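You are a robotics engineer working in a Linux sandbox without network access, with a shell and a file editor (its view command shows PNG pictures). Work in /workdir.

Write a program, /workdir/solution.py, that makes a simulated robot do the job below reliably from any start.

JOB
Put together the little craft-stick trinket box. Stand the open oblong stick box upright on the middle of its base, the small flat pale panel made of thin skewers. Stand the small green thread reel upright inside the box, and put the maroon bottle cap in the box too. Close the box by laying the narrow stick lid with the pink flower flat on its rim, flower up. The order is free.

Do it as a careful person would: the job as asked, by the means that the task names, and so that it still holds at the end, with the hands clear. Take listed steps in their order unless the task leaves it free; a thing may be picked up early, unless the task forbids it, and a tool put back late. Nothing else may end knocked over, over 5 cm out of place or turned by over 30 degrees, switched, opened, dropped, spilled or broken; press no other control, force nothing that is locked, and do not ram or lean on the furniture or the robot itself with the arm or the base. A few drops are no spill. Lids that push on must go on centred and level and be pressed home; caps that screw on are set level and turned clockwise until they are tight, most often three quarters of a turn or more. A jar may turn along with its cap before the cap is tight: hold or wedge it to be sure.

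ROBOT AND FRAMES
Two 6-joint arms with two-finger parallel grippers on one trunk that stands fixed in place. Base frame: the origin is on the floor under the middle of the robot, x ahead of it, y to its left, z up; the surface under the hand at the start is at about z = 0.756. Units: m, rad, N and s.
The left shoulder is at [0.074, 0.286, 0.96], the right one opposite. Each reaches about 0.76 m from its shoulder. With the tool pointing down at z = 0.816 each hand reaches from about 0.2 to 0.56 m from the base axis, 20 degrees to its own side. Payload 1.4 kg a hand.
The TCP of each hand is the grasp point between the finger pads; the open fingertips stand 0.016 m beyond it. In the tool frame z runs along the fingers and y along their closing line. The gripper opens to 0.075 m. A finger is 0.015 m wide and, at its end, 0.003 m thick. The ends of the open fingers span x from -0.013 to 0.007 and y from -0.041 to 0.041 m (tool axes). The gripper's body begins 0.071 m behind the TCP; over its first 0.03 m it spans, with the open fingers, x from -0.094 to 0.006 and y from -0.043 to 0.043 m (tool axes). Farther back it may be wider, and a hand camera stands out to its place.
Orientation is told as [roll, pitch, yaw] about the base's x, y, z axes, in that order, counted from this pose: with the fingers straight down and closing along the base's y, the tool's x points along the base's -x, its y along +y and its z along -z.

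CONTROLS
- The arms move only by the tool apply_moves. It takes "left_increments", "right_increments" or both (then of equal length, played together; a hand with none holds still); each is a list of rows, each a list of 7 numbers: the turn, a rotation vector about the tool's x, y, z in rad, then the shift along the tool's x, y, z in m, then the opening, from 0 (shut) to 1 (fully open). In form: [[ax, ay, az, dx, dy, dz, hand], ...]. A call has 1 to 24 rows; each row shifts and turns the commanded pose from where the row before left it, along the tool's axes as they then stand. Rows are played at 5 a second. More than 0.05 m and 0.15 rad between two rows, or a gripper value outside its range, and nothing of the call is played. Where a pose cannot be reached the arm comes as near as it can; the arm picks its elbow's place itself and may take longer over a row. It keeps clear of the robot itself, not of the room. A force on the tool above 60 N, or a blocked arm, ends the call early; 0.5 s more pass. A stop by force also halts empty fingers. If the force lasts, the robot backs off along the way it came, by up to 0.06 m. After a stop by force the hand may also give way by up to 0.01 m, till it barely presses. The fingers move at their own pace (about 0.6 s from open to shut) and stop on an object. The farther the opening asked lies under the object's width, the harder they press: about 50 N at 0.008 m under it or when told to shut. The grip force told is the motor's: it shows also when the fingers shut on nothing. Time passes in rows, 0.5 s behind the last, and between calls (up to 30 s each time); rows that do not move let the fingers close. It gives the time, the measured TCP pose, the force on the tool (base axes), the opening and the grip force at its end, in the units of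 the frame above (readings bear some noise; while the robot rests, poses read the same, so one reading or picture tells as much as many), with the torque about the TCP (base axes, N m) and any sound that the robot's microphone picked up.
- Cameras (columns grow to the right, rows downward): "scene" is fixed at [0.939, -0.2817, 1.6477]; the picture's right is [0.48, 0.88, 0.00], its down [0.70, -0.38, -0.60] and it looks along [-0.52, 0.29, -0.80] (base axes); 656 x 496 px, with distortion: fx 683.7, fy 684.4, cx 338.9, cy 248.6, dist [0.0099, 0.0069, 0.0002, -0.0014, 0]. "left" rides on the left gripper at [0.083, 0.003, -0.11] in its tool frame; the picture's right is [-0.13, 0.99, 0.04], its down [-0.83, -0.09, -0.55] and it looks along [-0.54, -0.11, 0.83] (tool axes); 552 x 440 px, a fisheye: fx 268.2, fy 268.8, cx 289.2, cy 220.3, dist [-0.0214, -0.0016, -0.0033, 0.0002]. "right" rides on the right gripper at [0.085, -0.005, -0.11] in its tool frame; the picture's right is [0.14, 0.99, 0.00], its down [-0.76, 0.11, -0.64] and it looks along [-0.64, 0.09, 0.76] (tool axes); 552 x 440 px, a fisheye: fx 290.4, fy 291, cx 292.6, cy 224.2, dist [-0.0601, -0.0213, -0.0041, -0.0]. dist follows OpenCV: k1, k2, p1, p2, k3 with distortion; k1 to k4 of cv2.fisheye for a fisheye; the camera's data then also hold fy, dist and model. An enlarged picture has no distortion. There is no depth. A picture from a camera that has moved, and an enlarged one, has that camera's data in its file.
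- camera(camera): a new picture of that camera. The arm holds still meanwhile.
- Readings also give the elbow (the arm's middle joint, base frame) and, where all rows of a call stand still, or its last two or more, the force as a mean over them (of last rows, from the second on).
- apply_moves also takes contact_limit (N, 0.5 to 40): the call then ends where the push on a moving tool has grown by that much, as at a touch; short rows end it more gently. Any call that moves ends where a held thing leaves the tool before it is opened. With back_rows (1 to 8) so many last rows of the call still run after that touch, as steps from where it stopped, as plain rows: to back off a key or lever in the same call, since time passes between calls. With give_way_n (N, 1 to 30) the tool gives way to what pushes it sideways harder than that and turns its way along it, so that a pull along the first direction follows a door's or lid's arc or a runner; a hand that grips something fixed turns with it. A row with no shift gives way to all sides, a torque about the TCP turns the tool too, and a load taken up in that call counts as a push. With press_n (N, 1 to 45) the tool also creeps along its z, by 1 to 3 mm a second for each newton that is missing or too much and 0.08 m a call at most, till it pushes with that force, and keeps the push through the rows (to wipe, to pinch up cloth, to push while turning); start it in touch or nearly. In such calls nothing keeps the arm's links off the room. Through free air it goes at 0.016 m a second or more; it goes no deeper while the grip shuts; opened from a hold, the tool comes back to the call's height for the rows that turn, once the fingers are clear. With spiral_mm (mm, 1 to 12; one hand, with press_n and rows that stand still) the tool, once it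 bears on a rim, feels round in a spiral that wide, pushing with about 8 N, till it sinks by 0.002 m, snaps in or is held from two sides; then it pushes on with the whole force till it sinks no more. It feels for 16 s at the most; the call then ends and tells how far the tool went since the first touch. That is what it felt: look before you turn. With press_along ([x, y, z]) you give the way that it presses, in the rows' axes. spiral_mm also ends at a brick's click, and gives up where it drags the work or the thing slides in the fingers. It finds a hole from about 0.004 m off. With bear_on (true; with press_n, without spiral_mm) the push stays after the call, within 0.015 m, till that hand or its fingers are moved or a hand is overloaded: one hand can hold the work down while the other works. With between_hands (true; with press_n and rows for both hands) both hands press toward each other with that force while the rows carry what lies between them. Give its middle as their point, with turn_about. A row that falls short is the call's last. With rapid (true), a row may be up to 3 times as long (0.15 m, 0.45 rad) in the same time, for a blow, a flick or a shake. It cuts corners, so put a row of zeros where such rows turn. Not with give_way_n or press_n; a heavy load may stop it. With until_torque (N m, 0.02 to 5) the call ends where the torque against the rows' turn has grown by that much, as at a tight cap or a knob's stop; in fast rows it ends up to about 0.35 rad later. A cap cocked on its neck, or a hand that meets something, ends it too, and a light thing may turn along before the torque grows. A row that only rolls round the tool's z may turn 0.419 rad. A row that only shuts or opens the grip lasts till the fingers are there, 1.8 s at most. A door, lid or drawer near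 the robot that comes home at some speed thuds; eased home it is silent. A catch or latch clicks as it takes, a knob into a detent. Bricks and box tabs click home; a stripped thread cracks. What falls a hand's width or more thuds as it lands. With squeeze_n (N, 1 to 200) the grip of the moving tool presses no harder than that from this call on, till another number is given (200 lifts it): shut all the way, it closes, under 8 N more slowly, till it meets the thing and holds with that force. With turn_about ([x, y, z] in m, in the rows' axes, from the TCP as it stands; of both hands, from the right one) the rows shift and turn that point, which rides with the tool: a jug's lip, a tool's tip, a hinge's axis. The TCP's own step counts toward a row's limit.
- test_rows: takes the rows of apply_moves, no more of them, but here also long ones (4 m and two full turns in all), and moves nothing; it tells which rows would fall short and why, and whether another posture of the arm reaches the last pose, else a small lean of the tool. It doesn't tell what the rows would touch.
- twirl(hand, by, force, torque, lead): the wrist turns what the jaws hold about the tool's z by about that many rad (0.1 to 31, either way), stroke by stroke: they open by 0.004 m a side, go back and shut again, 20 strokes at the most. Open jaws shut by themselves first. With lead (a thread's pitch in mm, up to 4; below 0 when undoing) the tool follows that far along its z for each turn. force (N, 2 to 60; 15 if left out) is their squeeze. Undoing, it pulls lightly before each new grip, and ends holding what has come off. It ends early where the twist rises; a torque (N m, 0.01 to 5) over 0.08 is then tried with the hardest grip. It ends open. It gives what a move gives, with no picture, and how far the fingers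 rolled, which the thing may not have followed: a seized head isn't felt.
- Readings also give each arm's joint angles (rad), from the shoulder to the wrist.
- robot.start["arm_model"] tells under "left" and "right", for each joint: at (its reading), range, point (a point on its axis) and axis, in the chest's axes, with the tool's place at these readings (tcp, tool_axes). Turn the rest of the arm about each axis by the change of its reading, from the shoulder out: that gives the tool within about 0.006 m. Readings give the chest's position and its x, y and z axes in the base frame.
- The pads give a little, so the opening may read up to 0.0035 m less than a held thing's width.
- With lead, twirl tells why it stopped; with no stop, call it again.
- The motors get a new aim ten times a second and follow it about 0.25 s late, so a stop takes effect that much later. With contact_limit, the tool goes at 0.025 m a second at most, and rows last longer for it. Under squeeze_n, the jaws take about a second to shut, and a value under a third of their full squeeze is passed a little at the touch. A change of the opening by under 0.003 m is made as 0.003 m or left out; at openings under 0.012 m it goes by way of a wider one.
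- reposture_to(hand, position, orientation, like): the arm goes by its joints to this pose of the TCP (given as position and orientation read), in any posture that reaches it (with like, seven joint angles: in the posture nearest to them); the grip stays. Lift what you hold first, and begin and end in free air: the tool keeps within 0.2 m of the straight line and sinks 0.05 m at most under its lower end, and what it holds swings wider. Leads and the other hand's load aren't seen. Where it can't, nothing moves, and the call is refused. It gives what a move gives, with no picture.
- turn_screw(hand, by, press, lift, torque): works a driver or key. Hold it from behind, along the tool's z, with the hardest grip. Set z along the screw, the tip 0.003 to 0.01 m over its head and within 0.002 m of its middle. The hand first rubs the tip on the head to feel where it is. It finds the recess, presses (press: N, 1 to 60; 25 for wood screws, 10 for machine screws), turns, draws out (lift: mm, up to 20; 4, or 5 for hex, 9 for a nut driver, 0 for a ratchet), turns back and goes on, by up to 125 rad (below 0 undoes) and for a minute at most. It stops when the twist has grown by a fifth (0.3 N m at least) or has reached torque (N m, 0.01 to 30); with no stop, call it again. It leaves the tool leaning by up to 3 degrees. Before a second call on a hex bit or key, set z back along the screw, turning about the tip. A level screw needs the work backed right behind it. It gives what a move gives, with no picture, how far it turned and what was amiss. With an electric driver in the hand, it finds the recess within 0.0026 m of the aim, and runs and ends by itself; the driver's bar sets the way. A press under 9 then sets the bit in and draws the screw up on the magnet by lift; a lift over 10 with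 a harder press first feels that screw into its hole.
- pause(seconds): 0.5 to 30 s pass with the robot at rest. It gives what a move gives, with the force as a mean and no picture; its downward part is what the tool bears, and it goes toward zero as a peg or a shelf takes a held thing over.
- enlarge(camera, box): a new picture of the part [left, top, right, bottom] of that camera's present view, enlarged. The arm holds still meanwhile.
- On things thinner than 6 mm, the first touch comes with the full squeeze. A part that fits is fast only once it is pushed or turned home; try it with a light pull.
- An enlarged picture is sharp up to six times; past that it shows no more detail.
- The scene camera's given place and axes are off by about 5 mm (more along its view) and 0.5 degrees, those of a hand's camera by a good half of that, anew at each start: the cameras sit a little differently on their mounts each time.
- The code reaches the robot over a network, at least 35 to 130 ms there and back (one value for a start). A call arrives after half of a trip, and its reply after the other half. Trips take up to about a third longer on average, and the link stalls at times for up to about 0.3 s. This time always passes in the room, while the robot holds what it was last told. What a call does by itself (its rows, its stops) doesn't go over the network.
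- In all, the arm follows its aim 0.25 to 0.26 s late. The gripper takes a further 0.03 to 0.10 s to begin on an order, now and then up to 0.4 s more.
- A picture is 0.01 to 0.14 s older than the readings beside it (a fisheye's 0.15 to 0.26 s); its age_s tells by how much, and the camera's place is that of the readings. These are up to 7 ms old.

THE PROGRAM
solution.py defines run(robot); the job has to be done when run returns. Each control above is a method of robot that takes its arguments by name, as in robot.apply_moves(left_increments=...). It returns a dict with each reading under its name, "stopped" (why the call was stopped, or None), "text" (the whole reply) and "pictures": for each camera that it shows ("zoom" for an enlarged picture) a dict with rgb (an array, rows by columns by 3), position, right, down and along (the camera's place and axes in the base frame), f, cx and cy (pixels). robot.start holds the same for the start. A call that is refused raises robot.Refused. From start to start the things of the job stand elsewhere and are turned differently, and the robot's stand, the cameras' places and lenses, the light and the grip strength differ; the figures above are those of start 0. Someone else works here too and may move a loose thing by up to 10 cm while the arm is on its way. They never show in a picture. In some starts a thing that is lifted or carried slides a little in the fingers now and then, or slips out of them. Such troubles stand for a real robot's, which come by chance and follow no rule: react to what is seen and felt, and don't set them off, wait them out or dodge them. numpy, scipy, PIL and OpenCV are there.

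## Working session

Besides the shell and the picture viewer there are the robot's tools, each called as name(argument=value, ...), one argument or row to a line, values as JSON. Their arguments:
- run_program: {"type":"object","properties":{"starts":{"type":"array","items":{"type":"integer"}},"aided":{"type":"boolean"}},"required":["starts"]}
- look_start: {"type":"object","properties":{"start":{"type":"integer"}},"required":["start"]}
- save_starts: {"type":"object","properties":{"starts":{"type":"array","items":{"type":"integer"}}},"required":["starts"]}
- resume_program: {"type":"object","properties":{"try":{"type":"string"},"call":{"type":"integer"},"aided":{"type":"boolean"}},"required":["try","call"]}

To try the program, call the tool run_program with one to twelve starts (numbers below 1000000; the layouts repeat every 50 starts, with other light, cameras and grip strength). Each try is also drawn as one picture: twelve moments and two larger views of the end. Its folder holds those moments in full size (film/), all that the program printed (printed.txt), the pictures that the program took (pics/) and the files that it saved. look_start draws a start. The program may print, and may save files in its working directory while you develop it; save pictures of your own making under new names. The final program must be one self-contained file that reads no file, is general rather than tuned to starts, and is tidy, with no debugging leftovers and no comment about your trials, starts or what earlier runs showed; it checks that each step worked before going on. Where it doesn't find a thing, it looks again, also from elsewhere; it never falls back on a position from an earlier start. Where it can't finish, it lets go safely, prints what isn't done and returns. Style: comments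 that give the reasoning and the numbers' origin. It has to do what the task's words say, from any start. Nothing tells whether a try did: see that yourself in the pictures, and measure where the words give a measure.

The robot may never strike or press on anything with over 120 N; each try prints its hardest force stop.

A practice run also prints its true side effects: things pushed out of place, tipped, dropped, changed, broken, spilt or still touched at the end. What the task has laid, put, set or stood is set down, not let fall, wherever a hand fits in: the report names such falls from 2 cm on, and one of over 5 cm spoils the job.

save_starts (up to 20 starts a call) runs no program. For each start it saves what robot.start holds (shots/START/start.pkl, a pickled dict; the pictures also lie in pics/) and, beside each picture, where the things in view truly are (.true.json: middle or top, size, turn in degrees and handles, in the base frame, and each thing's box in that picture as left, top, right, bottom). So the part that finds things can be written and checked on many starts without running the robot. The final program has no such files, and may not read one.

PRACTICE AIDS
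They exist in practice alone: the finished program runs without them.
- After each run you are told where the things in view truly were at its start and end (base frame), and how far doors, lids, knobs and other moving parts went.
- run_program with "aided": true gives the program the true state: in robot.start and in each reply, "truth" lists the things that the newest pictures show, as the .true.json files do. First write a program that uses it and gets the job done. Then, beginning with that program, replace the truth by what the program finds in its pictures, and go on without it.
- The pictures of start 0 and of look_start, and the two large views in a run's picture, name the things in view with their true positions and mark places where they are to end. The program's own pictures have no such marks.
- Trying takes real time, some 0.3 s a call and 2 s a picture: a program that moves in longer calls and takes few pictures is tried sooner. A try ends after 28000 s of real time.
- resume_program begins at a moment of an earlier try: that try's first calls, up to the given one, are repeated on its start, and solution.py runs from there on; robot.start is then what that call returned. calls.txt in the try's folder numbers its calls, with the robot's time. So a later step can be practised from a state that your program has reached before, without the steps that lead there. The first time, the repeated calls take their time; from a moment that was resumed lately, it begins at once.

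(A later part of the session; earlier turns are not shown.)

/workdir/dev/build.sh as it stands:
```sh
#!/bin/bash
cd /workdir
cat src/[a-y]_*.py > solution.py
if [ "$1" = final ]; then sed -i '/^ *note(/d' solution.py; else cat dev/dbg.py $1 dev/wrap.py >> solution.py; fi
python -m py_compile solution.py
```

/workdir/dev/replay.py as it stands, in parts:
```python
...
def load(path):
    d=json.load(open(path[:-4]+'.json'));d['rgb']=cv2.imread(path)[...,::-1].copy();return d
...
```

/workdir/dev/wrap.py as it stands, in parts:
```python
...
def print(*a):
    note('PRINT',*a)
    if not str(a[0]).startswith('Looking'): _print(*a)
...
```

resume_program(
  try="022_start1",
  call=350,
  aided=true,
)

```text
start 1: the program ran to its end; ended at 299 s after 10 calls; force stops 0; side effects: stick box is still touched; picture: runs/024_start1/film.png
truly, at the start (base frame, m): stick box middle [0.593, -0.148, 0.784], turned 143.0 degrees; middle of the skewer panel, across the skewers top [0.534, 0.031, 0.768], turned 166.0 degrees; green thread reel middle [0.55, 0.158, 0.771], turned -18.0 degrees; stick box top [0.594, -0.146, 0.77], turned 147.0 degrees; maroon bottle cap middle [0.454, 0.258, 0.767], turned -11.0 degrees; flower lid middle [0.433, -0.229, 0.774], turned 100.0 degrees; peg lever middle [0.434, 0.081, 0.772], turned to -0.0 degrees (shut 0.0, open 16.0); clamping peg middle [0.433, 0.087, 0.764], turned -85.0 degrees; skewer panel middle [0.534, 0.031, 0.764], turned 166.0 degrees
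truly, at the end (base frame, m): stick box middle [0.434, -0.099, 0.785], turned 91.0 degrees; middle of the skewer panel, across the skewers top [0.534, 0.031, 0.768], turned 166.0 degrees; green thread reel middle [0.444, -0.085, 0.781], turned -95.0 degrees; stick box top [0.435, -0.097, 0.771], turned 96.0 degrees; maroon bottle cap middle [0.437, -0.117, 0.776], turned -43.0 degrees; flower lid middle [0.433, -0.229, 0.774], turned 100.0 degrees; peg lever middle [0.434, 0.081, 0.772], turned to -0.0 degrees (shut 0.0, open 16.0); clamping peg middle [0.433, 0.087, 0.764], turned -85.0 degrees; skewer panel middle [0.534, 0.031, 0.764], turned 166.0 degrees; wood chip middle [0.756, -0.173, 0.839], turned -110.0 degrees; pen stand with a star middle [0.722, 0.18, 0.803], turned -68.0 degrees; square stick pot middle [0.795, 0.085, 0.784], turned -156.0 degrees; green turf mat middle [0.871, -0.131, 0.834], turned -85.0 degrees
truly, parts that move: peg lever turns from 0 (shut) to 16 (open) degrees: -0 at the start, -0 to -0 on the way, -0 at the end
[([0.435, -0.099, 0.794], 6, [0.765, 0.822])]
0.0079 22.8
[([0.434, -0.099, 0.785], 8, [0.755, 0.815])]
0.0079 22.5
[([0.434, -0.099, 0.785], 8, [0.755, 0.815])]
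0.0079 22.4
[([0.434, -0.099, 0.785], 8, [0.755, 0.815])]
0.0079 23.0
[([0.434, -0.099, 0.785], 8, [0.755, 0.815])]
0.0079 22.6
```

```bash
cd /workdir && cat > dev/exp8.py <<'E'
def run(robot):
    def mv(dz,gap,n=2,**k):
        r=robot.apply_moves(left_increments=[[0,0,0,0.5*dz/n,0,0.866*dz/n,gap/75]]*n,**k);return f"{r['left_finger_gap']*1e3:.1f}/{r['left_finger_force']:.0f}"+('S' if r['stopped'] else '')
    def tr():
        p=robot.camera(camera='left');return [(t['centre'],t['yaw'],t['tilt']) for t in p['truth'] if 'cap' in t['name']]
    for deeper,g in ((0,1.0),(0,0.4),(0.003,1.0),(0,0.4),(0,0)):
        if deeper: mv(deeper,16)
        print(deeper,g,mv(0,g),mv(0,g),mv(-0.018,g,3),mv(0,g,10),tr())
        mv(0.018,g,3);mv(0,16)
E
dev/build.sh dev/exp8.py
```

```text
(no output)
```

resume_program(
  try="022_start3",
  call=138,
  aided=true,
)

```text
start 3: the program ran to its end; ended at 171 s after 36 calls; force stops 0; side effects: none; picture: runs/025_start3/film.png
truly, at the start (base frame, m): stick box middle [0.598, -0.145, 0.787], turned -128.0 degrees; middle of the skewer panel, across the skewers top [0.489, -0.009, 0.772], turned -13.0 degrees; green thread reel middle [0.493, 0.164, 0.775], turned 42.0 degrees; stick box top [0.596, -0.144, 0.774], turned -124.0 degrees; maroon bottle cap middle [0.399, 0.294, 0.771], turned -178.0 degrees; flower lid middle [0.482, -0.222, 0.778], turned 77.0 degrees; peg lever middle [0.447, 0.095, 0.775], turned to -0.0 degrees (shut 0.0, open 16.0); clamping peg middle [0.447, 0.102, 0.768], turned -84.0 degrees; skewer panel middle [0.489, -0.009, 0.768], turned -13.0 degrees
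truly, at the end (base frame, m): stick box middle [0.489, -0.011, 0.794], turned -112.0 degrees; middle of the skewer panel, across the skewers top [0.489, -0.009, 0.772], turned -13.0 degrees; green thread reel middle [0.493, 0.164, 0.775], turned 42.0 degrees; stick box top [0.487, -0.01, 0.781], turned -107.0 degrees; maroon bottle cap middle [0.382, 0.376, 0.771], turned -132.0 degrees; flower lid middle [0.482, -0.222, 0.778], turned 77.0 degrees; peg lever middle [0.447, 0.095, 0.775], turned to -0.0 degrees (shut 0.0, open 16.0); clamping peg middle [0.447, 0.102, 0.768], turned -84.0 degrees; turf offcut middle [0.692, 0.499, 0.768], turned -84.0 degrees; pen stand with a star middle [0.698, 0.184, 0.806], turned -125.0 degrees; skewer panel middle [0.489, -0.009, 0.768], turned -13.0 degrees; cotton rag middle [0.408, 0.749, 0.765], its own corners [[0.238, 0.851, 0.766], [0.3, 0.598, 0.767], [0.559, 0.654, 0.765], [0.498, 0.906, 0.767]], 100% lying open; braided stick pot middle [0.781, 0.233, 0.891], turned -83.0 degrees; rubber stamp middle [0.656, 0.707, 0.804], turned -76.0 degrees
truly, parts that move: peg lever turns from 0 (shut) to 16 (open) degrees: -0 at the start, -0 to -0 on the way, -0 at the end
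0 1.0 0.6/53 0.6/53 0.6/53 0.6/53 [([0.375, 0.374, 0.778], -150.0, 4)]
0 0.4 0.8/53 0.8/53 0.8/54 0.8/53 [([0.376, 0.375, 0.779], -150.0, 4)]
0.003 1.0 3.4/13 3.4/13 3.8/8 3.8/8 [([0.377, 0.375, 0.781], -141.0, 2)]
0 0.4 3.4/13 3.4/13 3.4/14 3.4/13 [([0.375, 0.375, 0.782], -137.0, 1)]
0 0 3.6/13 3.6/14 3.6/14 3.6/14 [([0.376, 0.375, 0.781], -132.0, 1)]
```

```bash
cd /workdir && python - <<'E'
import json,glob
f=glob.glob('shots/8/**/*scene*.true.json',recursive=True)[0];J=json.load(open(f));J=J if isinstance(J,list) else J.get('things',J)
for t in J:
    if any(k in t['name'] for k in ('panel','stick box','flower lid','reel','maroon')): print({k:v for k,v in t.items() if k!='box'})
E
```

```text
{'name': 'stick box', 'centre': [0.492, -0.031, 0.78], 'size': [0.098, 0.071, 0.045], 'yaw': 8.0, 'tilt': 0, 'foot_top_z': [0.758, 0.803]}
{'name': 'middle of the skewer panel, across the skewers', 'top': [0.5, 0.082, 0.765], 'size': [0.12, 0.036], 'yaw': -81.0}
{'name': 'green thread reel', 'centre': [0.515, 0.272, 0.768], 'size': [0.032, 0.032, 0.02], 'yaw': 75.0, 'tilt': 0, 'foot_top_z': [0.758, 0.778]}
{'name': 'stick box', 'top': [0.493, -0.033, 0.767], 'size': [0.08, 0.048], 'yaw': 12.0}
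{'name': 'maroon bottle cap', 'centre': [0.475, 0.33, 0.764], 'size': [0.036, 0.034, 0.012], 'yaw': 24.0, 'tilt': 0, 'foot_top_z': [0.758, 0.77]}
{'name': 'flower lid', 'centre': [0.344, -0.008, 0.771], 'size': [0.104, 0.054, 0.026], 'yaw': -76.0, 'tilt': 0, 'foot_top_z': [0.758, 0.784]}
{'name': 'skewer panel', 'centre': [0.5, 0.082, 0.761], 'size': [0.088, 0.107, 0.007], 'yaw': -81.0, 'tilt': 0, 'foot_top_z': [0.758, 0.765]}
```

```bash
cd /workdir && wc -l src/*.py && cat src/a_head.py src/b_vision.py
```

```text
   92 src/a_head.py
  268 src/b_vision.py
  104 src/c_things.py
  303 src/d_arm.py
  304 src/e_plan.py
  554 src/f_job.py
 1625 total
"""Puts the craft-stick trinket box together."""
from collections import namedtuple
from itertools import product

import cv2
import numpy as np
from scipy.spatial import ConvexHull
from scipy.spatial.transform import Rotation

MM = 0.001
DEG = np.pi / 180
UP = np.array([0.0, 0.0, 1.0])


class Trouble(Exception):
    """A step did not work out; the job looks at the table again and goes on from what it sees."""


class Stuck(Exception):
    """There is no way to go on."""


# ---------------------------------------------------------------- poses (4 x 4 matrices)

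def turn(vector):
    return cv2.Rodrigues(np.asarray(vector, float))[0]


def turn_of(R):
    return Rotation.from_matrix(R[:3, :3]).as_rotvec()


def pose(place=(0, 0, 0), R=np.eye(3)):
    T = np.eye(4)
    T[:3, :3], T[:3, 3] = R, place
    return T


def flat(x, y, z=0.0, yaw=0.0):
    return pose((x, y, z), turn(UP * yaw))


def inv(T):
    return pose(-T[:3, :3].T @ T[:3, 3], T[:3, :3].T)


def apply(T, points):
    return np.asarray(points) @ T[:3, :3].T + T[:3, 3]


def carried(poses, points):
    """The points as each of a stack of poses places them."""
    return points @ poses[..., :3, :3].swapaxes(-1, -2) + poses[..., None, :3, 3]


def nudge(T, step):
    """T shifted by step[:3] and turned about its own origin by step[3:], along the outer axes."""
    return pose(T[:3, 3] + step[:3], turn(step[3:]) @ T[:3, :3])


def step_to(T, goal):
    return np.r_[goal[:3, 3] - T[:3, 3], turn_of(goal[:3, :3] @ T[:3, :3].T)]


def raised(T, height):
    return pose(T[:3, 3] + UP * height, T[:3, :3])


def yaw_of(T):
    return np.arctan2(T[1, 0] - T[0, 1], T[0, 0] + T[1, 1])


def tilt_of(T):
    return np.arccos(np.clip(T[2, 2], -1, 1))


def levelled(T):
    return flat(*T[:3, 3], yaw_of(T))


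def apart(A, B):
    return np.linalg.norm(A[:2, 3] - B[:2, 3])


def wrap(angle, period=2 * np.pi):
    return (angle + period / 2) % period - period / 2


def ramp(value, low, high):
    return np.clip((value - low) / (high - low), 0, 1)


# ---------------------------------------------------------------- pictures

class Picture:
    """A camera picture, white-balanced on the paper that covers the table, with its colour maps."""

    def __init__(self, data):
        self.data, self.f = data, data["f"]
        axes = np.c_[data["right"], data["down"], data["along"]]
        self.pose = pose(data["position"], Rotation.from_matrix(axes).as_matrix())
        self.rgb = (data["rgb"] / self.paper_white(data["rgb"])).astype(np.float32)
        self.size = np.array(self.rgb.shape[1::-1])
        r, g, b = np.moveaxis(self.rgb, 2, 0)
        light = self.rgb.mean(2)
        level = light + 0.1
        colour = np.ptp(self.rgb, axis=2) / level
        # Differences over the light level hardly change in a shadow. Shaded paper keeps over
        # 0.4 of its light and under 0.2 of colour; the palest wood has 0.26 of colour.
        self.maps = {
            "yellow": (r + g) / 2 - b,
            "wood": ((r + g) / 2 - b) / level,
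            "green": (g - r) / level + 0.3 * (1 - light),
            "red": (r + b / 2 - 1.5 * g) / level + 0.3 * (1 - light),
            "pink": (r + b / 2 - 1.5 * g) / level,
            "dark": 1 - light,
            "paper": ramp(light, 0.3, 0.45) * ramp(colour, 0.3, 0.18),
        }

    @staticmethod
    def paper_white(rgb):
        pixels = rgb[::4, ::4].reshape(-1, 3).astype(np.float32) + 1
        light = pixels.mean(1)
        pale = (pixels.max(1) < 1.35 * pixels.min(1)) & (light > 60)
        if pale.sum() < 50:
            return np.full(3, 220.0)
        return np.median(pixels[pale & (light >= np.percentile(light[pale], 60))], axis=0)

    def project(self, points):
        """Pixels of points given in the camera's axes."""
        x, y, z = np.moveaxis(points, -1, 0)
        dist = self.data.get("dist")
        if self.data.get("model") == "fisheye":
            r = np.hypot(x, y) + 1e-12
            angle = np.minimum(np.arctan2(r, z), 1.45)
            scale = angle * np.polyval(np.r_[dist[::-1], 1], angle ** 2) / r
            x, y = x * scale, y * scale
        else:
            x, y = x / np.maximum(z, MM), y / np.maximum(z, MM)
            if dist is not None:
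                k1, k2, p1, p2, k3 = dist
                r2 = np.minimum(x * x + y * y, 1)
                scale = 1 + r2 * (k1 + r2 * (k2 + r2 * k3))
                x, y = (x * scale + 2 * p1 * x * y + p2 * (r2 + 2 * x * x),
                        y * scale + 2 * p2 * x * y + p1 * (r2 + 2 * y * y))
        return np.stack([self.data["cx"] + self.f * x, self.data["cy"] + self.data.get("fy", self.f) * y], -1)

    def shows(self, pixels, border=4):
        return ((pixels > border) & (pixels < self.size - 1 - border)).all(-1)


def sample(image, pixels):
    return cv2.remap(image, pixels.astype(np.float32), None, cv2.INTER_LINEAR, borderMode=cv2.BORDER_REPLICATE)


# ---------------------------------------------------------------- outlines of the things

def stroke(a, b, out, colour, count, trim=0.0, drop=0.0):
    """Outline points from a to b (mm), each as (near, far, out, along, colour). `out` points
    away from the thing. An upright side shows its foot (`near`, lower by `drop`) as the outline
    where it faces the camera, and its top (`far`) where it faces away."""
    a, b = np.array(a, float), np.array(b, float)
    length = np.linalg.norm(b - a)
    along = (b - a) / length
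    return [(a + along * s - UP * drop, a + along * s, out, along, colour)
            for s in np.linspace(trim, length - trim, count)]


def line(a, b, low, high, colour, count, trim=0.0):
    """The level edge of an upright side, the thing on its left."""
    out = np.cross(np.r_[b, 0] - np.r_[a, 0], UP)
    return stroke((*a, high), (*b, high), out / np.linalg.norm(out), colour, count, trim, high - low)


def arc(centre, radius, low, high, colour, count, span=(0, 360), taper=0.0):
    angles = np.linspace(*span, count, endpoint=span[1] - span[0] < 360) * DEG
    return [((*(centre + (radius - taper) * n), low), (*(centre + radius * n), high), (*n, 0), (-n[1], n[0], 0), colour)
            for n in np.c_[np.cos(angles), np.sin(angles)]]


def ring(centre, radius, height, count):
    return [edge[1] for edge in arc(centre, radius, height, height, None, count)]


def prism(corners, low, high):
    return [(x, y, z) for x, y, *_ in corners for z in (low, high)]


def solid(points):
    """The faces of the convex body round these points (mm)."""
    return np.unique(ConvexHull(np.array(points, float) * MM).equations.round(9), axis=0)


def hidden(eye, points, faces, margin=0.0):
    """Which points a convex body hides from the eye."""
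    slope = (points - eye) @ faces[:, :3].T
    meet = (margin - faces[:, :3] @ eye - faces[:, 3]) / np.where(np.abs(slope) < 1e-12, 1e-12, slope)
    return np.where(slope < 0, meet, 0).max(-1).clip(0) < np.where(slope < 0, 1, meet).min(-1).clip(None, 1)


class Outline:
    """Edges of a thing in its own frame, with those of its parts that can hide them."""

    def __init__(self, edges, parts=()):
        near, far, self.normal, self.along, self.colour = map(np.array, zip(*edges))
        self.near, self.far, self.parts = near * MM, far * MM, parts

    def points(self, eye):
        side = self.far - self.near
        outward = self.normal - UP * ((side * self.normal).sum(1) / np.maximum(side[:, 2], 1e-9))[:, None]
        return np.where((((eye - self.near) * outward).sum(1) > 0)[:, None], self.near, self.far)

    def in_view(self, seen, blockers, margin=2 * MM):
        """Which edge points nothing hides; `seen` and the blockers' poses are in the camera's axes."""
        eye = inv(seen)[:3, 3]
        points = self.points(eye)
        clear = np.ones(len(points), bool)
        for faces in self.parts:
            clear &= ~hidden(eye, points, faces)
        for place, faces in blockers:
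            clear &= ~hidden(inv(place)[:3, 3], apply(inv(place) @ seen, points), faces, margin)
        return clear


# ---------------------------------------------------------------- finding an outline in a picture

def search(picture, thing, plane, extent, blockers, on_paper=True, cell=2 * MM, count=3):
    """The best poses of a thing that stands on `plane` (camera's axes) within +-extent of its
    origin, as (score, pose in the plane). The picture is redrawn from above at each height at
    which the thing has edges, so that trying a place is only a shift of these views."""
    pad = int(np.ceil((thing.radius + 12 * MM) / cell))
    nx, ny = (int(e / cell) for e in extent)
    grid = np.stack(np.meshgrid(np.arange(-nx - pad, nx + pad + 1), np.arange(-ny - pad, ny + pad + 1),
                                [0], indexing="ij"), -1)[:, :, 0] * cell
    blur = max(0.5, 0.4 * cell * picture.f / np.linalg.norm(plane[:3, 3]))
    layers, views = {}, {}

    def view(colour, point):
        level = round(point[2] / cell)
        if level not in layers:
            points = apply(plane, grid + UP * level * cell)
            pixels = picture.project(points)
            layers[level] = pixels, picture.shows(pixels)
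            for place, faces in blockers:
                layers[level][1][hidden(inv(place)[:3, 3], apply(inv(place), points), faces, 3 * MM)] = False
        if (colour, level) not in views:
            pixels, shown = layers[level]
            values = sample(cv2.GaussianBlur(picture.maps[colour], (0, 0), blur), pixels)
            views[colour, level] = np.where(shown, values, np.float32("nan"))
        i, j = np.round(point[:2] / cell).astype(int) + pad
        return views[colour, level][i:i + 2 * nx + 1, j:j + 2 * ny + 1]

    scores, yaws = [], thing.yaws
    colours = [patch for patch in thing.patches if on_paper or patch[0] != "paper"]
    for yaw in yaws:
        spin, outline = flat(0, 0, 0, yaw), thing.outline if on_paper else thing.marks
        points = outline.points(inv(plane @ spin)[:3, 3])
        use = np.flatnonzero(outline.in_view(plane @ spin, ()))[::2]
        edges, areas = np.zeros((2, 2 * nx + 1, 2 * ny + 1), np.float32)
        for point, out, colour in zip(apply(spin, points[use]), apply(spin, outline.normal[use]), outline.colour[use]):
            step = view(colour, point - 3 * MM * out) - view(colour, point + 3 * MM * out)
            edges += np.where(step == step, np.clip(step / 0.16, -1, 1), 0.3)
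        for colour, low, high, point in colours:
            value = view(colour, apply(spin, np.array(point) * MM))
            areas += np.where(value == value, ramp(value, low, high), 0.5)
        scores.append(edges / len(use) * areas / len(colours))
    best, best_yaw, found = np.max(scores, 0), np.argmax(scores, 0), []
    for _ in range(count):
        i, j = np.unravel_index(best.argmax(), best.shape)
        found.append((best[i, j], flat((i - nx) * cell, (j - ny) * cell, 0, yaws[best_yaw[i, j]])))
        best[np.hypot(*np.ogrid[-i:2 * nx + 1 - i, -j:2 * ny + 1 - j]) * cell < 0.6 * thing.radius] = -1
    return [(score, place) for score, place in found if score > 0.15]


class Edges:
    """The colour steps that a picture has within `reach` of an outline."""

    def __init__(self, picture, outline, seen, reach, blockers):
        self.picture, self.points = picture, outline.points(inv(seen)[:3, 3])
        pixels, beside, outside = (picture.project(apply(seen, self.points + 0.1 * MM * way))
                                   for way in (0, outline.along, outline.normal))
        along = (beside - pixels) / (np.linalg.norm(beside - pixels, axis=1, keepdims=True) + 1e-12)
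        self.across = np.c_[along[:, 1], -along[:, 0]]
        self.across *= np.sign(((outside - pixels) * self.across).sum(1, keepdims=True))
        self.visible = picture.shows(pixels) & outline.in_view(seen, blockers)
        self.pixel = np.median(np.linalg.norm(apply(seen, self.points), axis=1)) / picture.f

        # The thing's own colour, averaged over half the reach on either side (which evens out
        # the stripes of skewers and sticks), picks the step ...
        width, most = max(2, round(max(1.2 * MM, reach / 2) / self.pixel)), max(3, round(reach / self.pixel))
        offsets = np.arange(-most - width - 3, most + width + 4)
        lanes = [(pixels + k * max(1, 0.4 * MM / self.pixel) * along)[:, None] + offsets[:, None] * self.across[:, None]
                 for k in (-1, 0, 1)]
        profile = np.zeros(lanes[0].shape[:2], np.float32)
        for colour in set(outline.colour):
            own = outline.colour == colour
            profile[own] = np.mean([sample(picture.maps[colour], lane[own]) for lane in lanes], 0)
        step = cv2.filter2D(profile, -1, np.r_[np.ones(width), 0, -np.ones(width)][None] / width)
        rows = np.arange(len(step))
        at = (step * np.exp(-0.5 * (offsets / (1.2 * most)) ** 2) * (np.abs(offsets) <= most)).argmax(1)
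        self.weight = ramp(step[rows, at], 0.04, 0.12) * self.visible

        # ... and the steepest change between the two colours that meet there places it finely.
        at = np.clip(at, width + 3, len(offsets) - width - 4)
        rgb = np.mean([sample(picture.rgb, lane) for lane in lanes], 0)
        blend = np.einsum("nsc,nc->ns", rgb, rgb[rows, at - width] - rgb[rows, at + width])
        slope = cv2.filter2D(blend, -1, np.array([[0.5, 1, 0, -1, -0.5]])).clip(0)
        slope_near = slope * (np.abs(np.arange(len(offsets)) - at[:, None]) <= max(2, width // 2 + 1))
        at = np.clip(slope_near.argmax(1), 1, len(offsets) - 2)
        a, b, c = (slope[rows, at + k] for k in (-1, 0, 1))
        shift = offsets[at] + np.clip(0.5 * (c - a) / np.maximum(2 * b - a - c, 1e-6), -1, 1)
        self.pixels = pixels + shift[:, None] * self.across

    def misfit(self, seen):
        return ((self.picture.project(apply(seen, self.points)) - self.pixels) * self.across).sum(1) * self.pixel


def spread(*sigmas):
    return np.diag(np.square(sigmas))


def fit(picture, outline, view, guess, doubt, blockers=(), reaches=(7, 5, 3, 2, 1.2, 1.2)):
    """Lays an outline on the picture's edges. `view` leads from the frame of `guess` to the
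    camera's axes; `doubt` is the covariance of the step from the guess to the truth. Returns the
    pose, its covariance and the share of the visible outline that lies on an edge."""
    step, prior = np.zeros(6), np.linalg.inv(doubt)
    for reach in np.minimum(np.array(reaches) * MM, MM + 2 * np.sqrt(doubt[0, 0])):
        edges = Edges(picture, outline, view @ nudge(guess, step), reach, blockers)
        misfit, *nearby = (edges.misfit(view @ nudge(guess, step + d)) for d in np.eye(7, 6, -1) * 1e-5)
        slopes = (nearby - misfit).T / 1e-5
        for power in (1, 2, 2, 2):
            trust = (1 + (misfit / max(reach / 4, 0.7 * edges.pixel)) ** 2) ** -power
            weight = edges.weight * trust / max(0.5 * MM, 1.5 * edges.pixel) ** 2
            certainty = slopes.T @ (slopes * weight[:, None]) + prior
            step = step - np.linalg.solve(certainty, slopes.T @ (weight * misfit) + prior @ step)
            misfit = edges.misfit(view @ nudge(guess, step))
    good = (np.abs(misfit) < max(0.6 * MM, edges.pixel)) & (edges.weight > 0.5)
    # A few visible points fit anywhere, so at least 30 % of the outline counts as visible.
    return nudge(guess, step), np.linalg.inv(certainty), good.sum() / max(edges.visible.sum(), 0.3 * len(good))


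class Camera:
    def __init__(self, robot, name):
        self.robot, self.name = robot, name
        self.lens = Picture(robot.start["pictures"][name])

    def whole(self):
        return Picture(self.robot.camera(camera=self.name)["pictures"][self.name])

    def close_up(self, points, margin):
        """An enlarged picture round these points (camera's axes), with some paper about them."""
        pixels = self.lens.project(points).clip(0, self.lens.size)
        middle = (pixels.min(0) + pixels.max(0)) / 2
        half = np.ptp(pixels, axis=0).max() / 2 + self.lens.f * margin / np.linalg.norm(points.mean(0))
        half = np.clip(half, self.lens.size[1] / 12, self.lens.size[1] / 2)
        middle = middle.clip(half, self.lens.size - half)
        box = [int(v) for v in np.r_[middle - half, middle + half]]
        return Picture(self.robot.enlarge(camera=self.name, box=box)["pictures"]["zoom"])
```

```bash
cd /workdir && cat src/c_things.py src/d_arm.py
```

```text
# ---------------------------------------------------------------- the things (mm, measured in enlarged pictures)
# Each frame has its origin under the middle of the thing, x along its length and z up.

class Thing:
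    """`patches` are points that should have a colour, as (map, none, full, point); `body` is a
    list of point sets whose hulls fill the thing; `spin` is the turn after which it looks alike;
    `marks` is the part of the outline that needs no paper behind it."""

    def __init__(self, name, outline, patches, body, spin, marks=None):
        self.name, self.outline, self.patches, self.spin, self.marks = name, outline, patches, spin, marks or outline
        self.solids = [solid(part) for part in body]
        self.body = [np.array(part) * MM for part in body]
        self.corners = np.vstack(self.body)
        self.radius, self.height = np.hypot(*self.corners.T[:2]).max(), self.corners[:, 2].max()
        self.yaws = np.arange(0, spin, 8 * DEG) if spin else [0.0]
        grid = np.mgrid[-64:65:8, -64:65:8, 1:2].reshape(3, -1).T * MM
        self.footprint = np.vstack([self.corners, grid[(grid @ self.solids[0][:, :3].T + self.solids[0][:, 3] < 0).all(1)]])


def patches(colour, none, full, points):
    return [(colour, none, full, point) for point in points]


def sides(corners):
    return zip(corners, corners[1:] + corners[:1])


# The box is a little wider at its +x end. Its long rim sticks lie on the short ones.
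BOX_OUTSIDE = [(-50.5, -29.5), (44.8, -35.0), (49.8, 35.0), (-44.3, 29.7)]
BOX_INSIDE = [(-41.1, -21.5), (37.1, -26.0), (40.7, 25.9), (-36.5, 21.5)]
BOX_FLOOR, BOX_SEAT, BOX_TOP = 9.0, 43.8, 45.3
BOX_WELL = solid(prism(BOX_INSIDE, -100, 200))
BOX_WALLS = [solid(prism(outer + inner, 0, BOX_TOP)) for outer, inner in zip(sides(BOX_OUTSIDE), sides(BOX_INSIDE))]


def make_box():
    edges = []
    for k, (outer, inner) in enumerate(zip(sides(BOX_OUTSIDE), sides(BOX_INSIDE))):
        top, count = (BOX_SEAT, 14) if k % 2 else (BOX_TOP, 22)
        edges += line(*outer, top - 1.4, top, "yellow", count, 9.5)
        edges += line(*inner[::-1], top - 0.4, top, "yellow", count, 2)
    for x, y in ((-41.0, 25.3), (47.3, 30.3), (-47.5, -25.6), (41.7, -30.5)):
        edges += arc((x, y), 4.5, BOX_TOP - 1.4, BOX_TOP, "yellow", 5, np.array([-50, 50]) + 180 * (x < 0))
    rim = [edge[1] for side in sides(list((np.array(BOX_OUTSIDE) + BOX_INSIDE) / 2))
           for edge in line(*side, BOX_TOP, BOX_TOP, None, 5, 5)]
    inside = [(x, y, BOX_TOP) for x in (-25, 0, 25) for y in (-12, 12)]
    return Thing("box", Outline(edges), patches("yellow", 0.15, 0.3, rim) + patches("paper", 1, 0, inside),
                 [prism(BOX_OUTSIDE, 0, BOX_TOP)], 2 * np.pi)


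PANEL_CORNERS = [(-55.8, 40.0), (-51.5, -39.9), (55.8, -40.0), (51.5, 39.9)]
PANEL_TOP = 7.0


def make_panel():
    edges = []
    # Cross sticks stand out near the ends of the long sides, so those stretches are left out.
    for side, low, high, trim in zip(sides(PANEL_CORNERS), (3.2, 4.6) * 2, (6.0, 5.8) * 2, (4, 16) * 2):
        edges += line(*side, low, high, "wood", 24, trim)
    inside = [(x, y, 6) for x in (-42, -14, 14, 42) for y in (-28, 0, 28)]
    around = [(x, y, 6) for x in (-64, 64) for y in (-25, 0, 25)] + [(x, y, 6) for x in (-35, 0, 35) for y in (-49, 49)]
    return Thing("panel", Outline(edges), patches("wood", 0.1, 0.22, inside) + patches("paper", 0, 1, around),
                 [prism(PANEL_CORNERS, 0, PANEL_TOP)], np.pi)


FLOWER = 30.4, 9.6


def make_lid():
    """A plate of sticks 1.7 thick with a pink stripe at its narrow end and a brown disc at the
    other; the flower stands over the disc, and a stick lies aslant along the +y side."""
    edges = line((-45, -17.5), (45, -23), 0.1, 1.7, "wood", 26, 9) + line((45, 22.2), (-45, 17.9), 0.1, 1.7, "wood", 22, 1)
    for across in (-1, -1 / 3, 1 / 3, 1):
        edges += arc((-44.6, 13.3 * across + 0.2), 4.3, 0.1, 1.7, "wood", 5, (130, 230))
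        if across > -1:
            edges += arc((46.5, 18.3 * across - 0.4), 4.3, 0.1, 1.7, "wood", 5, (-50, 50))
    marks = arc((20.8, 1.8), 24.6, 3.8, 3.8, "dark", 16, (210, 300))
    for a, b, height, count in (((-42.2, 20.4), (-44.5, -16.4), 2.3, 14), ((-41.5, -15.5), (-37.8, 19.5), 3.3, 14),
                                ((-37.9, 20.4), (-42.2, 20.4), 2.3, 3), ((-44.5, -16.5), (-40.5, -16.7), 2.3, 3),
                                ((-17.1, 7.4), (-20.6, 3.2), 2.5, 4),
                                ((42.6, -12.6), (40.3, -26.9), 2.3, 6), ((40.3, -27.2), (46.8, -27.5), 2.3, 4),
                                ((46.8, -27.5), (47.8, -12), 2.3, 6)):
        marks += line(a, b, height, height, "pink", count, 1.2)
    flower = [(FLOWER[0] + x, FLOWER[1] + 0.93 * y, z + 0.37 * y) for x, y, _ in ring((0, 0), 22, 0, 12) for z in (18.6, 21.6)]
    stick = prism([(-36, 22), (-36, 12), (4, 8), (4, 19)], 2, 7)
    plate = prism([(-49, -17.5), (51, -24), (51, 22.2), (-49, 20.5)], 0, 3)
    colours = (patches("pink", 0.1, 0.3, ring(FLOWER, 12, 19, 10))
               + patches("wood", 0.1, 0.25, [(x, y, 2) for x in (-35, -22, -9) for y in (-12, 0)])
               + patches("paper", 0, 1, [(x, y, 1) for x in (-40, -15) for y in (-27, 29)]))
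    parts = [solid(flower + [(4, 13, 18), (52, 30, 20)]), solid(stick)]
    return Thing("lid", Outline(edges + marks, parts), colours, [plate, flower], 2 * np.pi, Outline(marks, parts))


def make_round(name, colour, radius, height, taper):
    colours = patches(colour, 0.2, 0.4, ring((0, 0), 12, height / 2, 12)) + patches("paper", 0, 1, ring((0, 0), 28, height / 2, 12))
    return Thing(name, Outline(arc((0, 0), radius, 0.2, height - 0.2, colour, 60, taper=taper)), colours,
                 [prism(ring((0, 0), radius, 0, 12), 0, height)], 0)


BOX, PANEL, LID = make_box(), make_panel(), make_lid()
REEL, CAP = make_round("reel", "green", 16.0, 20.0, 0.1), make_round("cap", "red", 17.5, 12.0, 0.9)
THINGS = BOX, PANEL, LID, REEL, CAP


# ---------------------------------------------------------------- the hand's shape (mm, tool axes)
# Seen from the side a finger is a triangle with a flat tip 12 wide: its edge on the camera's
# side is straight and the other one slants. It thickens with the height above the tip.

TIP = np.array([2.0, 0.0, 16.0]) * MM
FULL_GAP = 0.075
FINGER_HEIGHTS, FINGER_BACKS, FINGER_THICKNESS = (0, 29, 53, 72), (-5, -31, -53, -94), (2.7, 7.9, 17.3, 24)


def finger_section(height, side):
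    back, thick = (np.interp(height, FINGER_HEIGHTS, v) for v in (FINGER_BACKS, FINGER_THICKNESS))
    return [(x, side * y, 16 - height) for x in (7, back) for y in (0, thick)]


FINGER_SOLIDS = [(side, solid(finger_section(low, side) + finger_section(high, side)))
                 for side in (-1, 1) for low, high in zip(FINGER_HEIGHTS, FINGER_HEIGHTS[1:])]
PALM = prism([(7, 45), (7, -45), (-94, -45), (-94, 45)], -56, -85)
PALM_SOLID = solid(PALM)


def finger_points(gap, heights):
    return np.vstack([np.array(finger_section(h, side)) * MM + (0, side * gap / 2, 0) for h in heights for side in (-1, 1)])


def hand_points(gap):
    """Points on the fingers, the palm, and the camera with its bar."""
    camera = [(45, 0, -114), (91, 13, -103), (91, -13, -103), (107, 13, -119), (107, -13, -119)]
    return np.vstack([finger_points(gap, (0, 10, 20, 35, 53, 72)), np.array(PALM[::2] + camera) * MM])


def finger_outline(gap):
    """The fingers' edges as the hand's camera sees them."""
    edges = []
    for side in (-1, 1):
        def at(x, thick, height):
            return x, side * (gap / MM / 2 + thick), 16 - height
        edges += stroke(at(7, 2.1, 0), at(7, 7.2, 28), (0, side, 0), "dark", 16, 1.5)
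        edges += stroke(at(7, 8.7, 32), at(7, 17, 52), (0, side, 0), "dark", 8, 1)
        edges += stroke(at(-7.6, 0, 2), at(-35, 0, 42), (0, -side, 0), "dark", 16, 2)
        edges += stroke(at(-7.6, 0, 0.7), at(7, 0, 0.7), (0, -side, 0), "dark", 5, 3)
        edges += stroke(at(7, 0.3, 1.8), at(7, 1.8, 1.8), (0, 0, 1), "dark", 3)
    return Outline(edges)


def hand_pose(point, yaw, lean):
    """The tool's pose with its fingertips over `point`, their lowest corner at its height.
    A lean points the fingers outward along `yaw`, which adds reach and lowers the camera."""
    R = turn(UP * yaw) @ turn([0, -lean, 0]) @ np.diag([-1.0, 1.0, -1.0])
    return pose(point + UP * 5 * MM * np.sin(lean) - R @ TIP, R)


def heading(T):
    return np.arctan2(-T[0, 1], T[1, 1])


# ---------------------------------------------------------------- an arm

# Link lengths, from the joints' axes in robot.start["arm_model"].
SHOULDER_OUT, UPPER_ARM, FOREARM, FOREARM_BEND, WRIST_LINK = 0.020, 0.264, 0.2522, 0.240, 0.074
LONGEST_SPAN = UPPER_ARM + FOREARM - 8 * MM  # any straighter, the elbow no longer follows its command
WRIST_IN_TOOL = np.array([-0.044, 0.0, -0.1663])
# Measured by stepping each joint to and fro (rad): friction makes it trail its command by SLACK,
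# the arm's weight adds SAG, and each step comes out longer or shorter by about SCATTER.
SLACK, SAG = np.array([4.5, 13.5, 6, 6, 8, 6]) * 1e-3, np.array([0, 3.5, 2, 0, 0, 0]) * 1e-3
SCATTER = np.array([0.7, 2, 3, 2.5, 1.5, 1.5]) * 1e-3


class Arm:
    """One arm with its camera. `read` is the tool's pose by the motors, `tool` the same with the
    tilt put right that the camera has shown, and `command` the pose last asked for."""

    def __init__(self, robot, side):
        self.robot, self.side, self.camera = robot, side, Camera(robot, side)
        start = robot.start
        self.shoulder = np.add(start["chest position"], [*start["arm_model"][side]["point"][0][:2], 0])
        # The wrist's joints are off by some 2 degrees each (pitch, swing, roll); sag and the
        # mounting of hand and arm add smaller tilts. These are learnt from things that lie level.
        self.offsets, self.offset_doubt = np.zeros(8), spread(*np.array([2.5, 2, 2, 0.5, 0.4, 0.4, 0.4, 0.4]) * DEG)
        self.take(start)
        self.command, self.opening, self.ways = self.read, 1.0, np.zeros(6)
        self.view = self.given_view = inv(self.camera.lens.pose) @ self.read
        self.calibration = 0.4  # the best share of the fingers' outline found so far
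        # The bias leads from where the scene camera sees a thing to where this arm finds it.
        self.bias, self.bias_known = np.zeros(3), False
        self.load, self.held, self.hold_gap = None, None, None

    def take(self, reply):
        R = Rotation.from_euler("xyz", reply[self.side + "_orientation"]).as_matrix() @ np.diag([-1.0, 1.0, -1.0])
        self.read, self.gap = pose(reply[self.side + "_position"], R), reply[self.side + "_finger_gap"]

    @property
    def tool(self):
        return nudge(self.read, np.r_[0, 0, 0, self.tilt_model(self.read) @ self.offsets])

    def as_read(self, T):
        """Tool poses as the motors would read them (the small turn is taken to second order)."""
        tilt, read = (self.tilt_model(T) @ self.offsets)[..., None], T.copy()
        first = np.cross(tilt, T[..., :3, :3], axis=-2)
        read[..., :3, :3] += np.cross(tilt, first, axis=-2) / 2 - first
        return read

    # -- reach

    def posture(self, T):
        """For tool poses: the wrist's place from the shoulder, the arm's outward direction, the
        pitch joints' axis, the direction of the link before the wrist, the distance that upper
        arm and forearm span, and the forearm's angle from the vertical."""
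        wrist = T[..., :3, 3] + T[..., :3, :3] @ WRIST_IN_TOOL - self.shoulder
        out = wrist * [1, 1, 0] / np.linalg.norm(wrist[..., :2], axis=-1, keepdims=True)
        axis = np.cross(UP, out)
        link = T[..., :3, 2] - axis * (T[..., :3, 2] * axis).sum(-1, keepdims=True)
        link /= np.linalg.norm(link, axis=-1, keepdims=True)
        span = wrist - WRIST_LINK * link - SHOULDER_OUT * out
        length = np.linalg.norm(span, axis=-1)
        bend = np.arccos(((FOREARM ** 2 + length ** 2 - UPPER_ARM ** 2) / (2 * FOREARM * length)).clip(-1, 0.998))
        return wrist, out, axis, link, length, np.arctan2((span * out).sum(-1), span[..., 2]) + bend

    def jacobian(self, T):
        """How each of the six joints shifts and turns the tool."""
        wrist, out, axis, link, _, forearm = self.posture(T)
        fourth = wrist - WRIST_LINK * link
        elbow = fourth - FOREARM * (out * np.sin(forearm) + UP * np.cos(forearm))
        axes = np.array([UP, axis, axis, axis, np.cross(axis, link), T[:3, 2]])
        levers = T[:3, 3] - self.shoulder - np.array([0 * out, SHOULDER_OUT * out, elbow, fourth, wrist, wrist])
        return np.c_[np.cross(axes, levers), axes].T

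    def margins(self, T):
        """For poses as read: the reach that is left (m), and the angle to the nearest stop of a wrist joint."""
        _, out, axis, link, length, forearm = self.posture(T)
        pitch = wrap(np.arctan2((link * out).sum(-1), link[..., 2]) - forearm - FOREARM_BEND)
        unrolled = np.cross(axis, link)
        roll = np.arctan2((unrolled * T[..., :3, 1]).sum(-1), (unrolled * T[..., :3, 0]).sum(-1))
        return LONGEST_SPAN - length, np.minimum(88 * DEG - np.abs(pitch), 118 * DEG - np.abs(roll))

    def reaches(self, T):
        return min(self.margins(self.as_read(T))) > 0

    def strain(self, hands):
        """Cost of working at these poses (in the scene camera's frame) and 3 cm over them."""
        hands = self.as_read(pose(self.bias) @ hands)
        camera_x = hands[..., 0, 3] + hands[..., 0, :3] @ np.array([0.107, 0, -0.119])
        near = np.minimum(np.linalg.norm(self.posture(hands)[0][..., :2], axis=-1), camera_x)
        low = self.margins(hands)
        hands[..., 2, 3] += 30 * MM
        reach, angle = np.minimum(low, self.margins(hands))
        cost = 3 * ramp(reach, 40 * MM, 0) ** 2 + 2 * ramp(angle, 15 * DEG, 3 * DEG) ** 2 + 2 * ramp(near, 0.24, 0.19)
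        return np.where((reach < 0) | (angle < 3 * DEG) | (near < 0.19), NEVER, cost)

    def within_reach(self, T):
        """T, drawn toward the shoulder as far as is needed to reach it."""
        for _ in range(40):
            if self.reaches(T):
                break
            T = pose(T[:3, 3] - 2 * MM * self.posture(T)[1], T[:3, :3])
        return T

    # -- moving

    def play(self, poses, **options):
        """Leads the commanded pose through these poses, one a row where the rows' limits allow."""
        rows = []
        for pose_ in poses:
            start, step = self.command, step_to(self.command, pose_)
            count = int(max(np.linalg.norm(step[:3]) / 0.045, np.linalg.norm(step[3:]) / 0.14)) + 1
            for k in range(count):
                after = nudge(start, step * (k + 1) / count)
                row, self.command = inv(self.command) @ after, after
                rows.append([*turn_of(row), *row[:3, 3], self.opening])
        for first in range(0, len(rows), 24):
            options[self.side + "_increments"] = np.array(rows[first:first + 24]).tolist()
            reply = self.robot.apply_moves(**options)
            self.take(reply)
            if reply["stopped"]:
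                self.command = self.read
                raise Trouble(f"the {self.side} arm stopped: {reply['stopped']}")

    def route(self, start, goal, stride):
        """Poses from start to goal that swing about the shoulder and keep the wrist's roll off its stops."""
        ends = []
        for T in (start, goal):
            x, y, z = T[:3, 3] - self.shoulder
            bearing = np.arctan2(y, x)
            ends.append(np.r_[np.hypot(x, y), z, bearing, bearing + wrap(heading(T) - bearing),
                              turn_of(turn(-UP * heading(T)) @ T[:3, :3] @ np.diag([-1.0, 1.0, -1.0]))])
        change = ends[1] - ends[0]
        count = int(max(np.linalg.norm(goal[:3, 3] - start[:3, 3]), np.linalg.norm(change[3:]) / 4) * 1.2 / stride) + 2
        return [pose(self.shoulder + (r * np.cos(bearing), r * np.sin(bearing), z),
                     turn(UP * yaw) @ turn(lean) @ np.diag([-1.0, 1.0, -1.0]))
                for r, z, bearing, yaw, *lean in np.linspace(*ends, count)]

    def lead(self):
        """By how much each joint's command is ahead of it, apart from the sag."""
        return np.linalg.solve(self.jacobian(self.read), step_to(self.read, self.command)) + SAG

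    def glide(self, path):
        """Follows a path, with each joint's command ahead by its slack in the way that it turns."""
        lead, last, commands = self.lead(), self.read, []
        for T in self.as_read(np.array(path)):
            jacobian = self.jacobian(T)
            lead = np.clip(lead + 2 * np.linalg.solve(jacobian, step_to(last, T)), -SLACK, SLACK)
            commands.append(nudge(T, jacobian @ (lead - SAG)))
            last = T
        self.play(commands)
        self.ways = np.sign(self.lead())

    def centre(self):
        """What has to be in the right place (tool axes): the load, or else the fingertips."""
        return self.held if self.load else pose(TIP)

    def correct(self, goal):
        """One short step toward the goal. Every joint that moves adds its scatter, and one that
        turns back (against its last way) far more, so the step uses only the joints that pay."""
        centre, effect = self.centre(), self.jacobian(self.read)
        effect[:3] += np.cross(effect[3:].T, self.tool[:3, :3] @ centre[:3, 3]).T
        # Height matters half as much as the place, and a degree as much as 0.6 mm.
        weights = np.array([1, 1, 0.5, 0.035, 0.035, 0.035])
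        miss, effect = weights * step_to(self.tool @ centre, self.within_reach(goal) @ centre), weights[:, None] * effect

        def error(want):
            scatter = np.where(want * self.ways < 0, SLACK / 2, SCATTER * (want != 0))
            return np.sum((effect @ want - miss) ** 2) + np.sum((effect * scatter) ** 2)

        want = min((np.linalg.lstsq(effect * used, miss, rcond=None)[0] * used for used in product((0, 1), repeat=6)), key=error)
        # Part of the present lead is chance, so it is blended with the usual one. Against
        # something in the way the push thus levels off at four times the step.
        lead, usual = self.lead(), SLACK * np.sign(want)
        more = np.where(want * self.ways < 0, 0.8 * usual - lead, 0.25 * (usual - lead) * (want != 0))
        self.ways = np.where(want == 0, self.ways, np.sign(want))
        step = self.jacobian(self.command) @ (want + more)
        count = int(np.linalg.norm(miss[:3] / weights[:3]) / (8 * MM)) + 1
        self.play([nudge(self.command, step * (k + 1) / count) for k in range(count)])

    def rise(self, *heights):
        start = self.tool
        self.glide([self.within_reach(raised(start, height)) for height in heights])

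    def pressure(self):
        """How far the command lies below the tool, beyond what friction accounts for (about 1.3 N a mm)."""
        lead = self.lead()
        return -self.jacobian(self.read)[2] @ (lead - lead.clip(-SLACK, SLACK))

    def set_gap(self, gap, **options):
        """Moves the fingers and waits until they are there or stand still."""
        self.opening = float(np.clip(gap / FULL_GAP, 0, 1))
        for _ in range(3):
            before = self.gap
            self.play([self.command] * 2, **options)
            if abs(self.gap - gap) < 0.2 * MM or abs(self.gap - before) < 0.3 * MM:
                break

    def holds(self):
        """Whether the fingers are still as far apart as the load keeps them."""
        if self.load and self.gap < self.hold_gap - min(6 * MM, 0.6 * self.hold_gap):
            self.load = None
        return self.load is not None

    # -- seeing

    def blockers(self, with_load=True):
        """What hides the table from the hand's camera, as (pose in the camera's axes, faces)."""
        parts = [(self.view @ pose((0, side * self.gap / 2, 0)), faces) for side, faces in FINGER_SOLIDS]
        if self.load and with_load:
            parts += [(self.view @ self.held, faces) for faces in self.load.solids]
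        return parts + [(self.view, PALM_SOLID)]

    def calibrate(self):
        """The camera's given place on the hand is off by some mm; the open fingers show by how much."""
        if self.calibration > 0.9:
            return
        outline = finger_outline(self.gap)
        picture = self.camera.close_up(apply(self.given_view, outline.far), 12 * MM)
        shift, _, share = fit(picture, outline, self.given_view, pose(), spread(*[4 * MM] * 3, *[0.3 * DEG] * 3),
                              reaches=(9, 7, 5, 4, 3, 2, 1.2, 1.2))
        note("calibrate", self.side, shift[:3, 3] / MM, share, picture=picture, items=[(outline, self.given_view @ shift)])
        if share > self.calibration:
            self.view, self.calibration = self.given_view @ shift, share

    def share_in_view(self, thing, place, tool):
        """How much of a thing's outline the camera would see with the tool at this pose."""
        seen, lens = self.view @ inv(tool) @ place, self.camera.lens
        framed = lens.shows(lens.project(apply(seen, thing.outline.far)), 30)
        return np.mean(framed & thing.outline.in_view(seen, self.blockers()))

    def tilt_model(self, T):
        """How each of the offsets turns the tool."""
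        wrist, _, axis, link, _, _ = self.posture(T)
        stretch = (np.linalg.norm(wrist[..., :2], axis=-1, keepdims=True) - 0.45) / 0.1
        x, y, z = np.moveaxis(T[..., :3, :3], -1, 0)
        return np.stack([axis, np.cross(axis, link), z, axis * stretch, x, y, 0 * x + (1, 0, 0), 0 * x + (0, 1, 0)], -1)

    def tilt_doubt(self):
        """Covariance of the tool's tilt; the play in the gears adds 0.4 degrees."""
        model = self.tilt_model(self.read)[:2]
        return model @ self.offset_doubt @ model.T + spread(0.4 * DEG, 0.4 * DEG)

    def learn_tilt(self, seeming_tilt, doubt_after):
        """A level thing that seems tilted tells the tool's tilt (a Kalman step)."""
        doubt = self.tilt_doubt()
        gain = self.offset_doubt @ self.tilt_model(self.read)[:2].T @ np.linalg.inv(doubt)
        self.offsets = self.offsets - gain @ seeming_tilt
        self.offset_doubt = self.offset_doubt - gain @ (doubt - doubt_after) @ gain.T + np.eye(8) * (0.1 * DEG) ** 2
```

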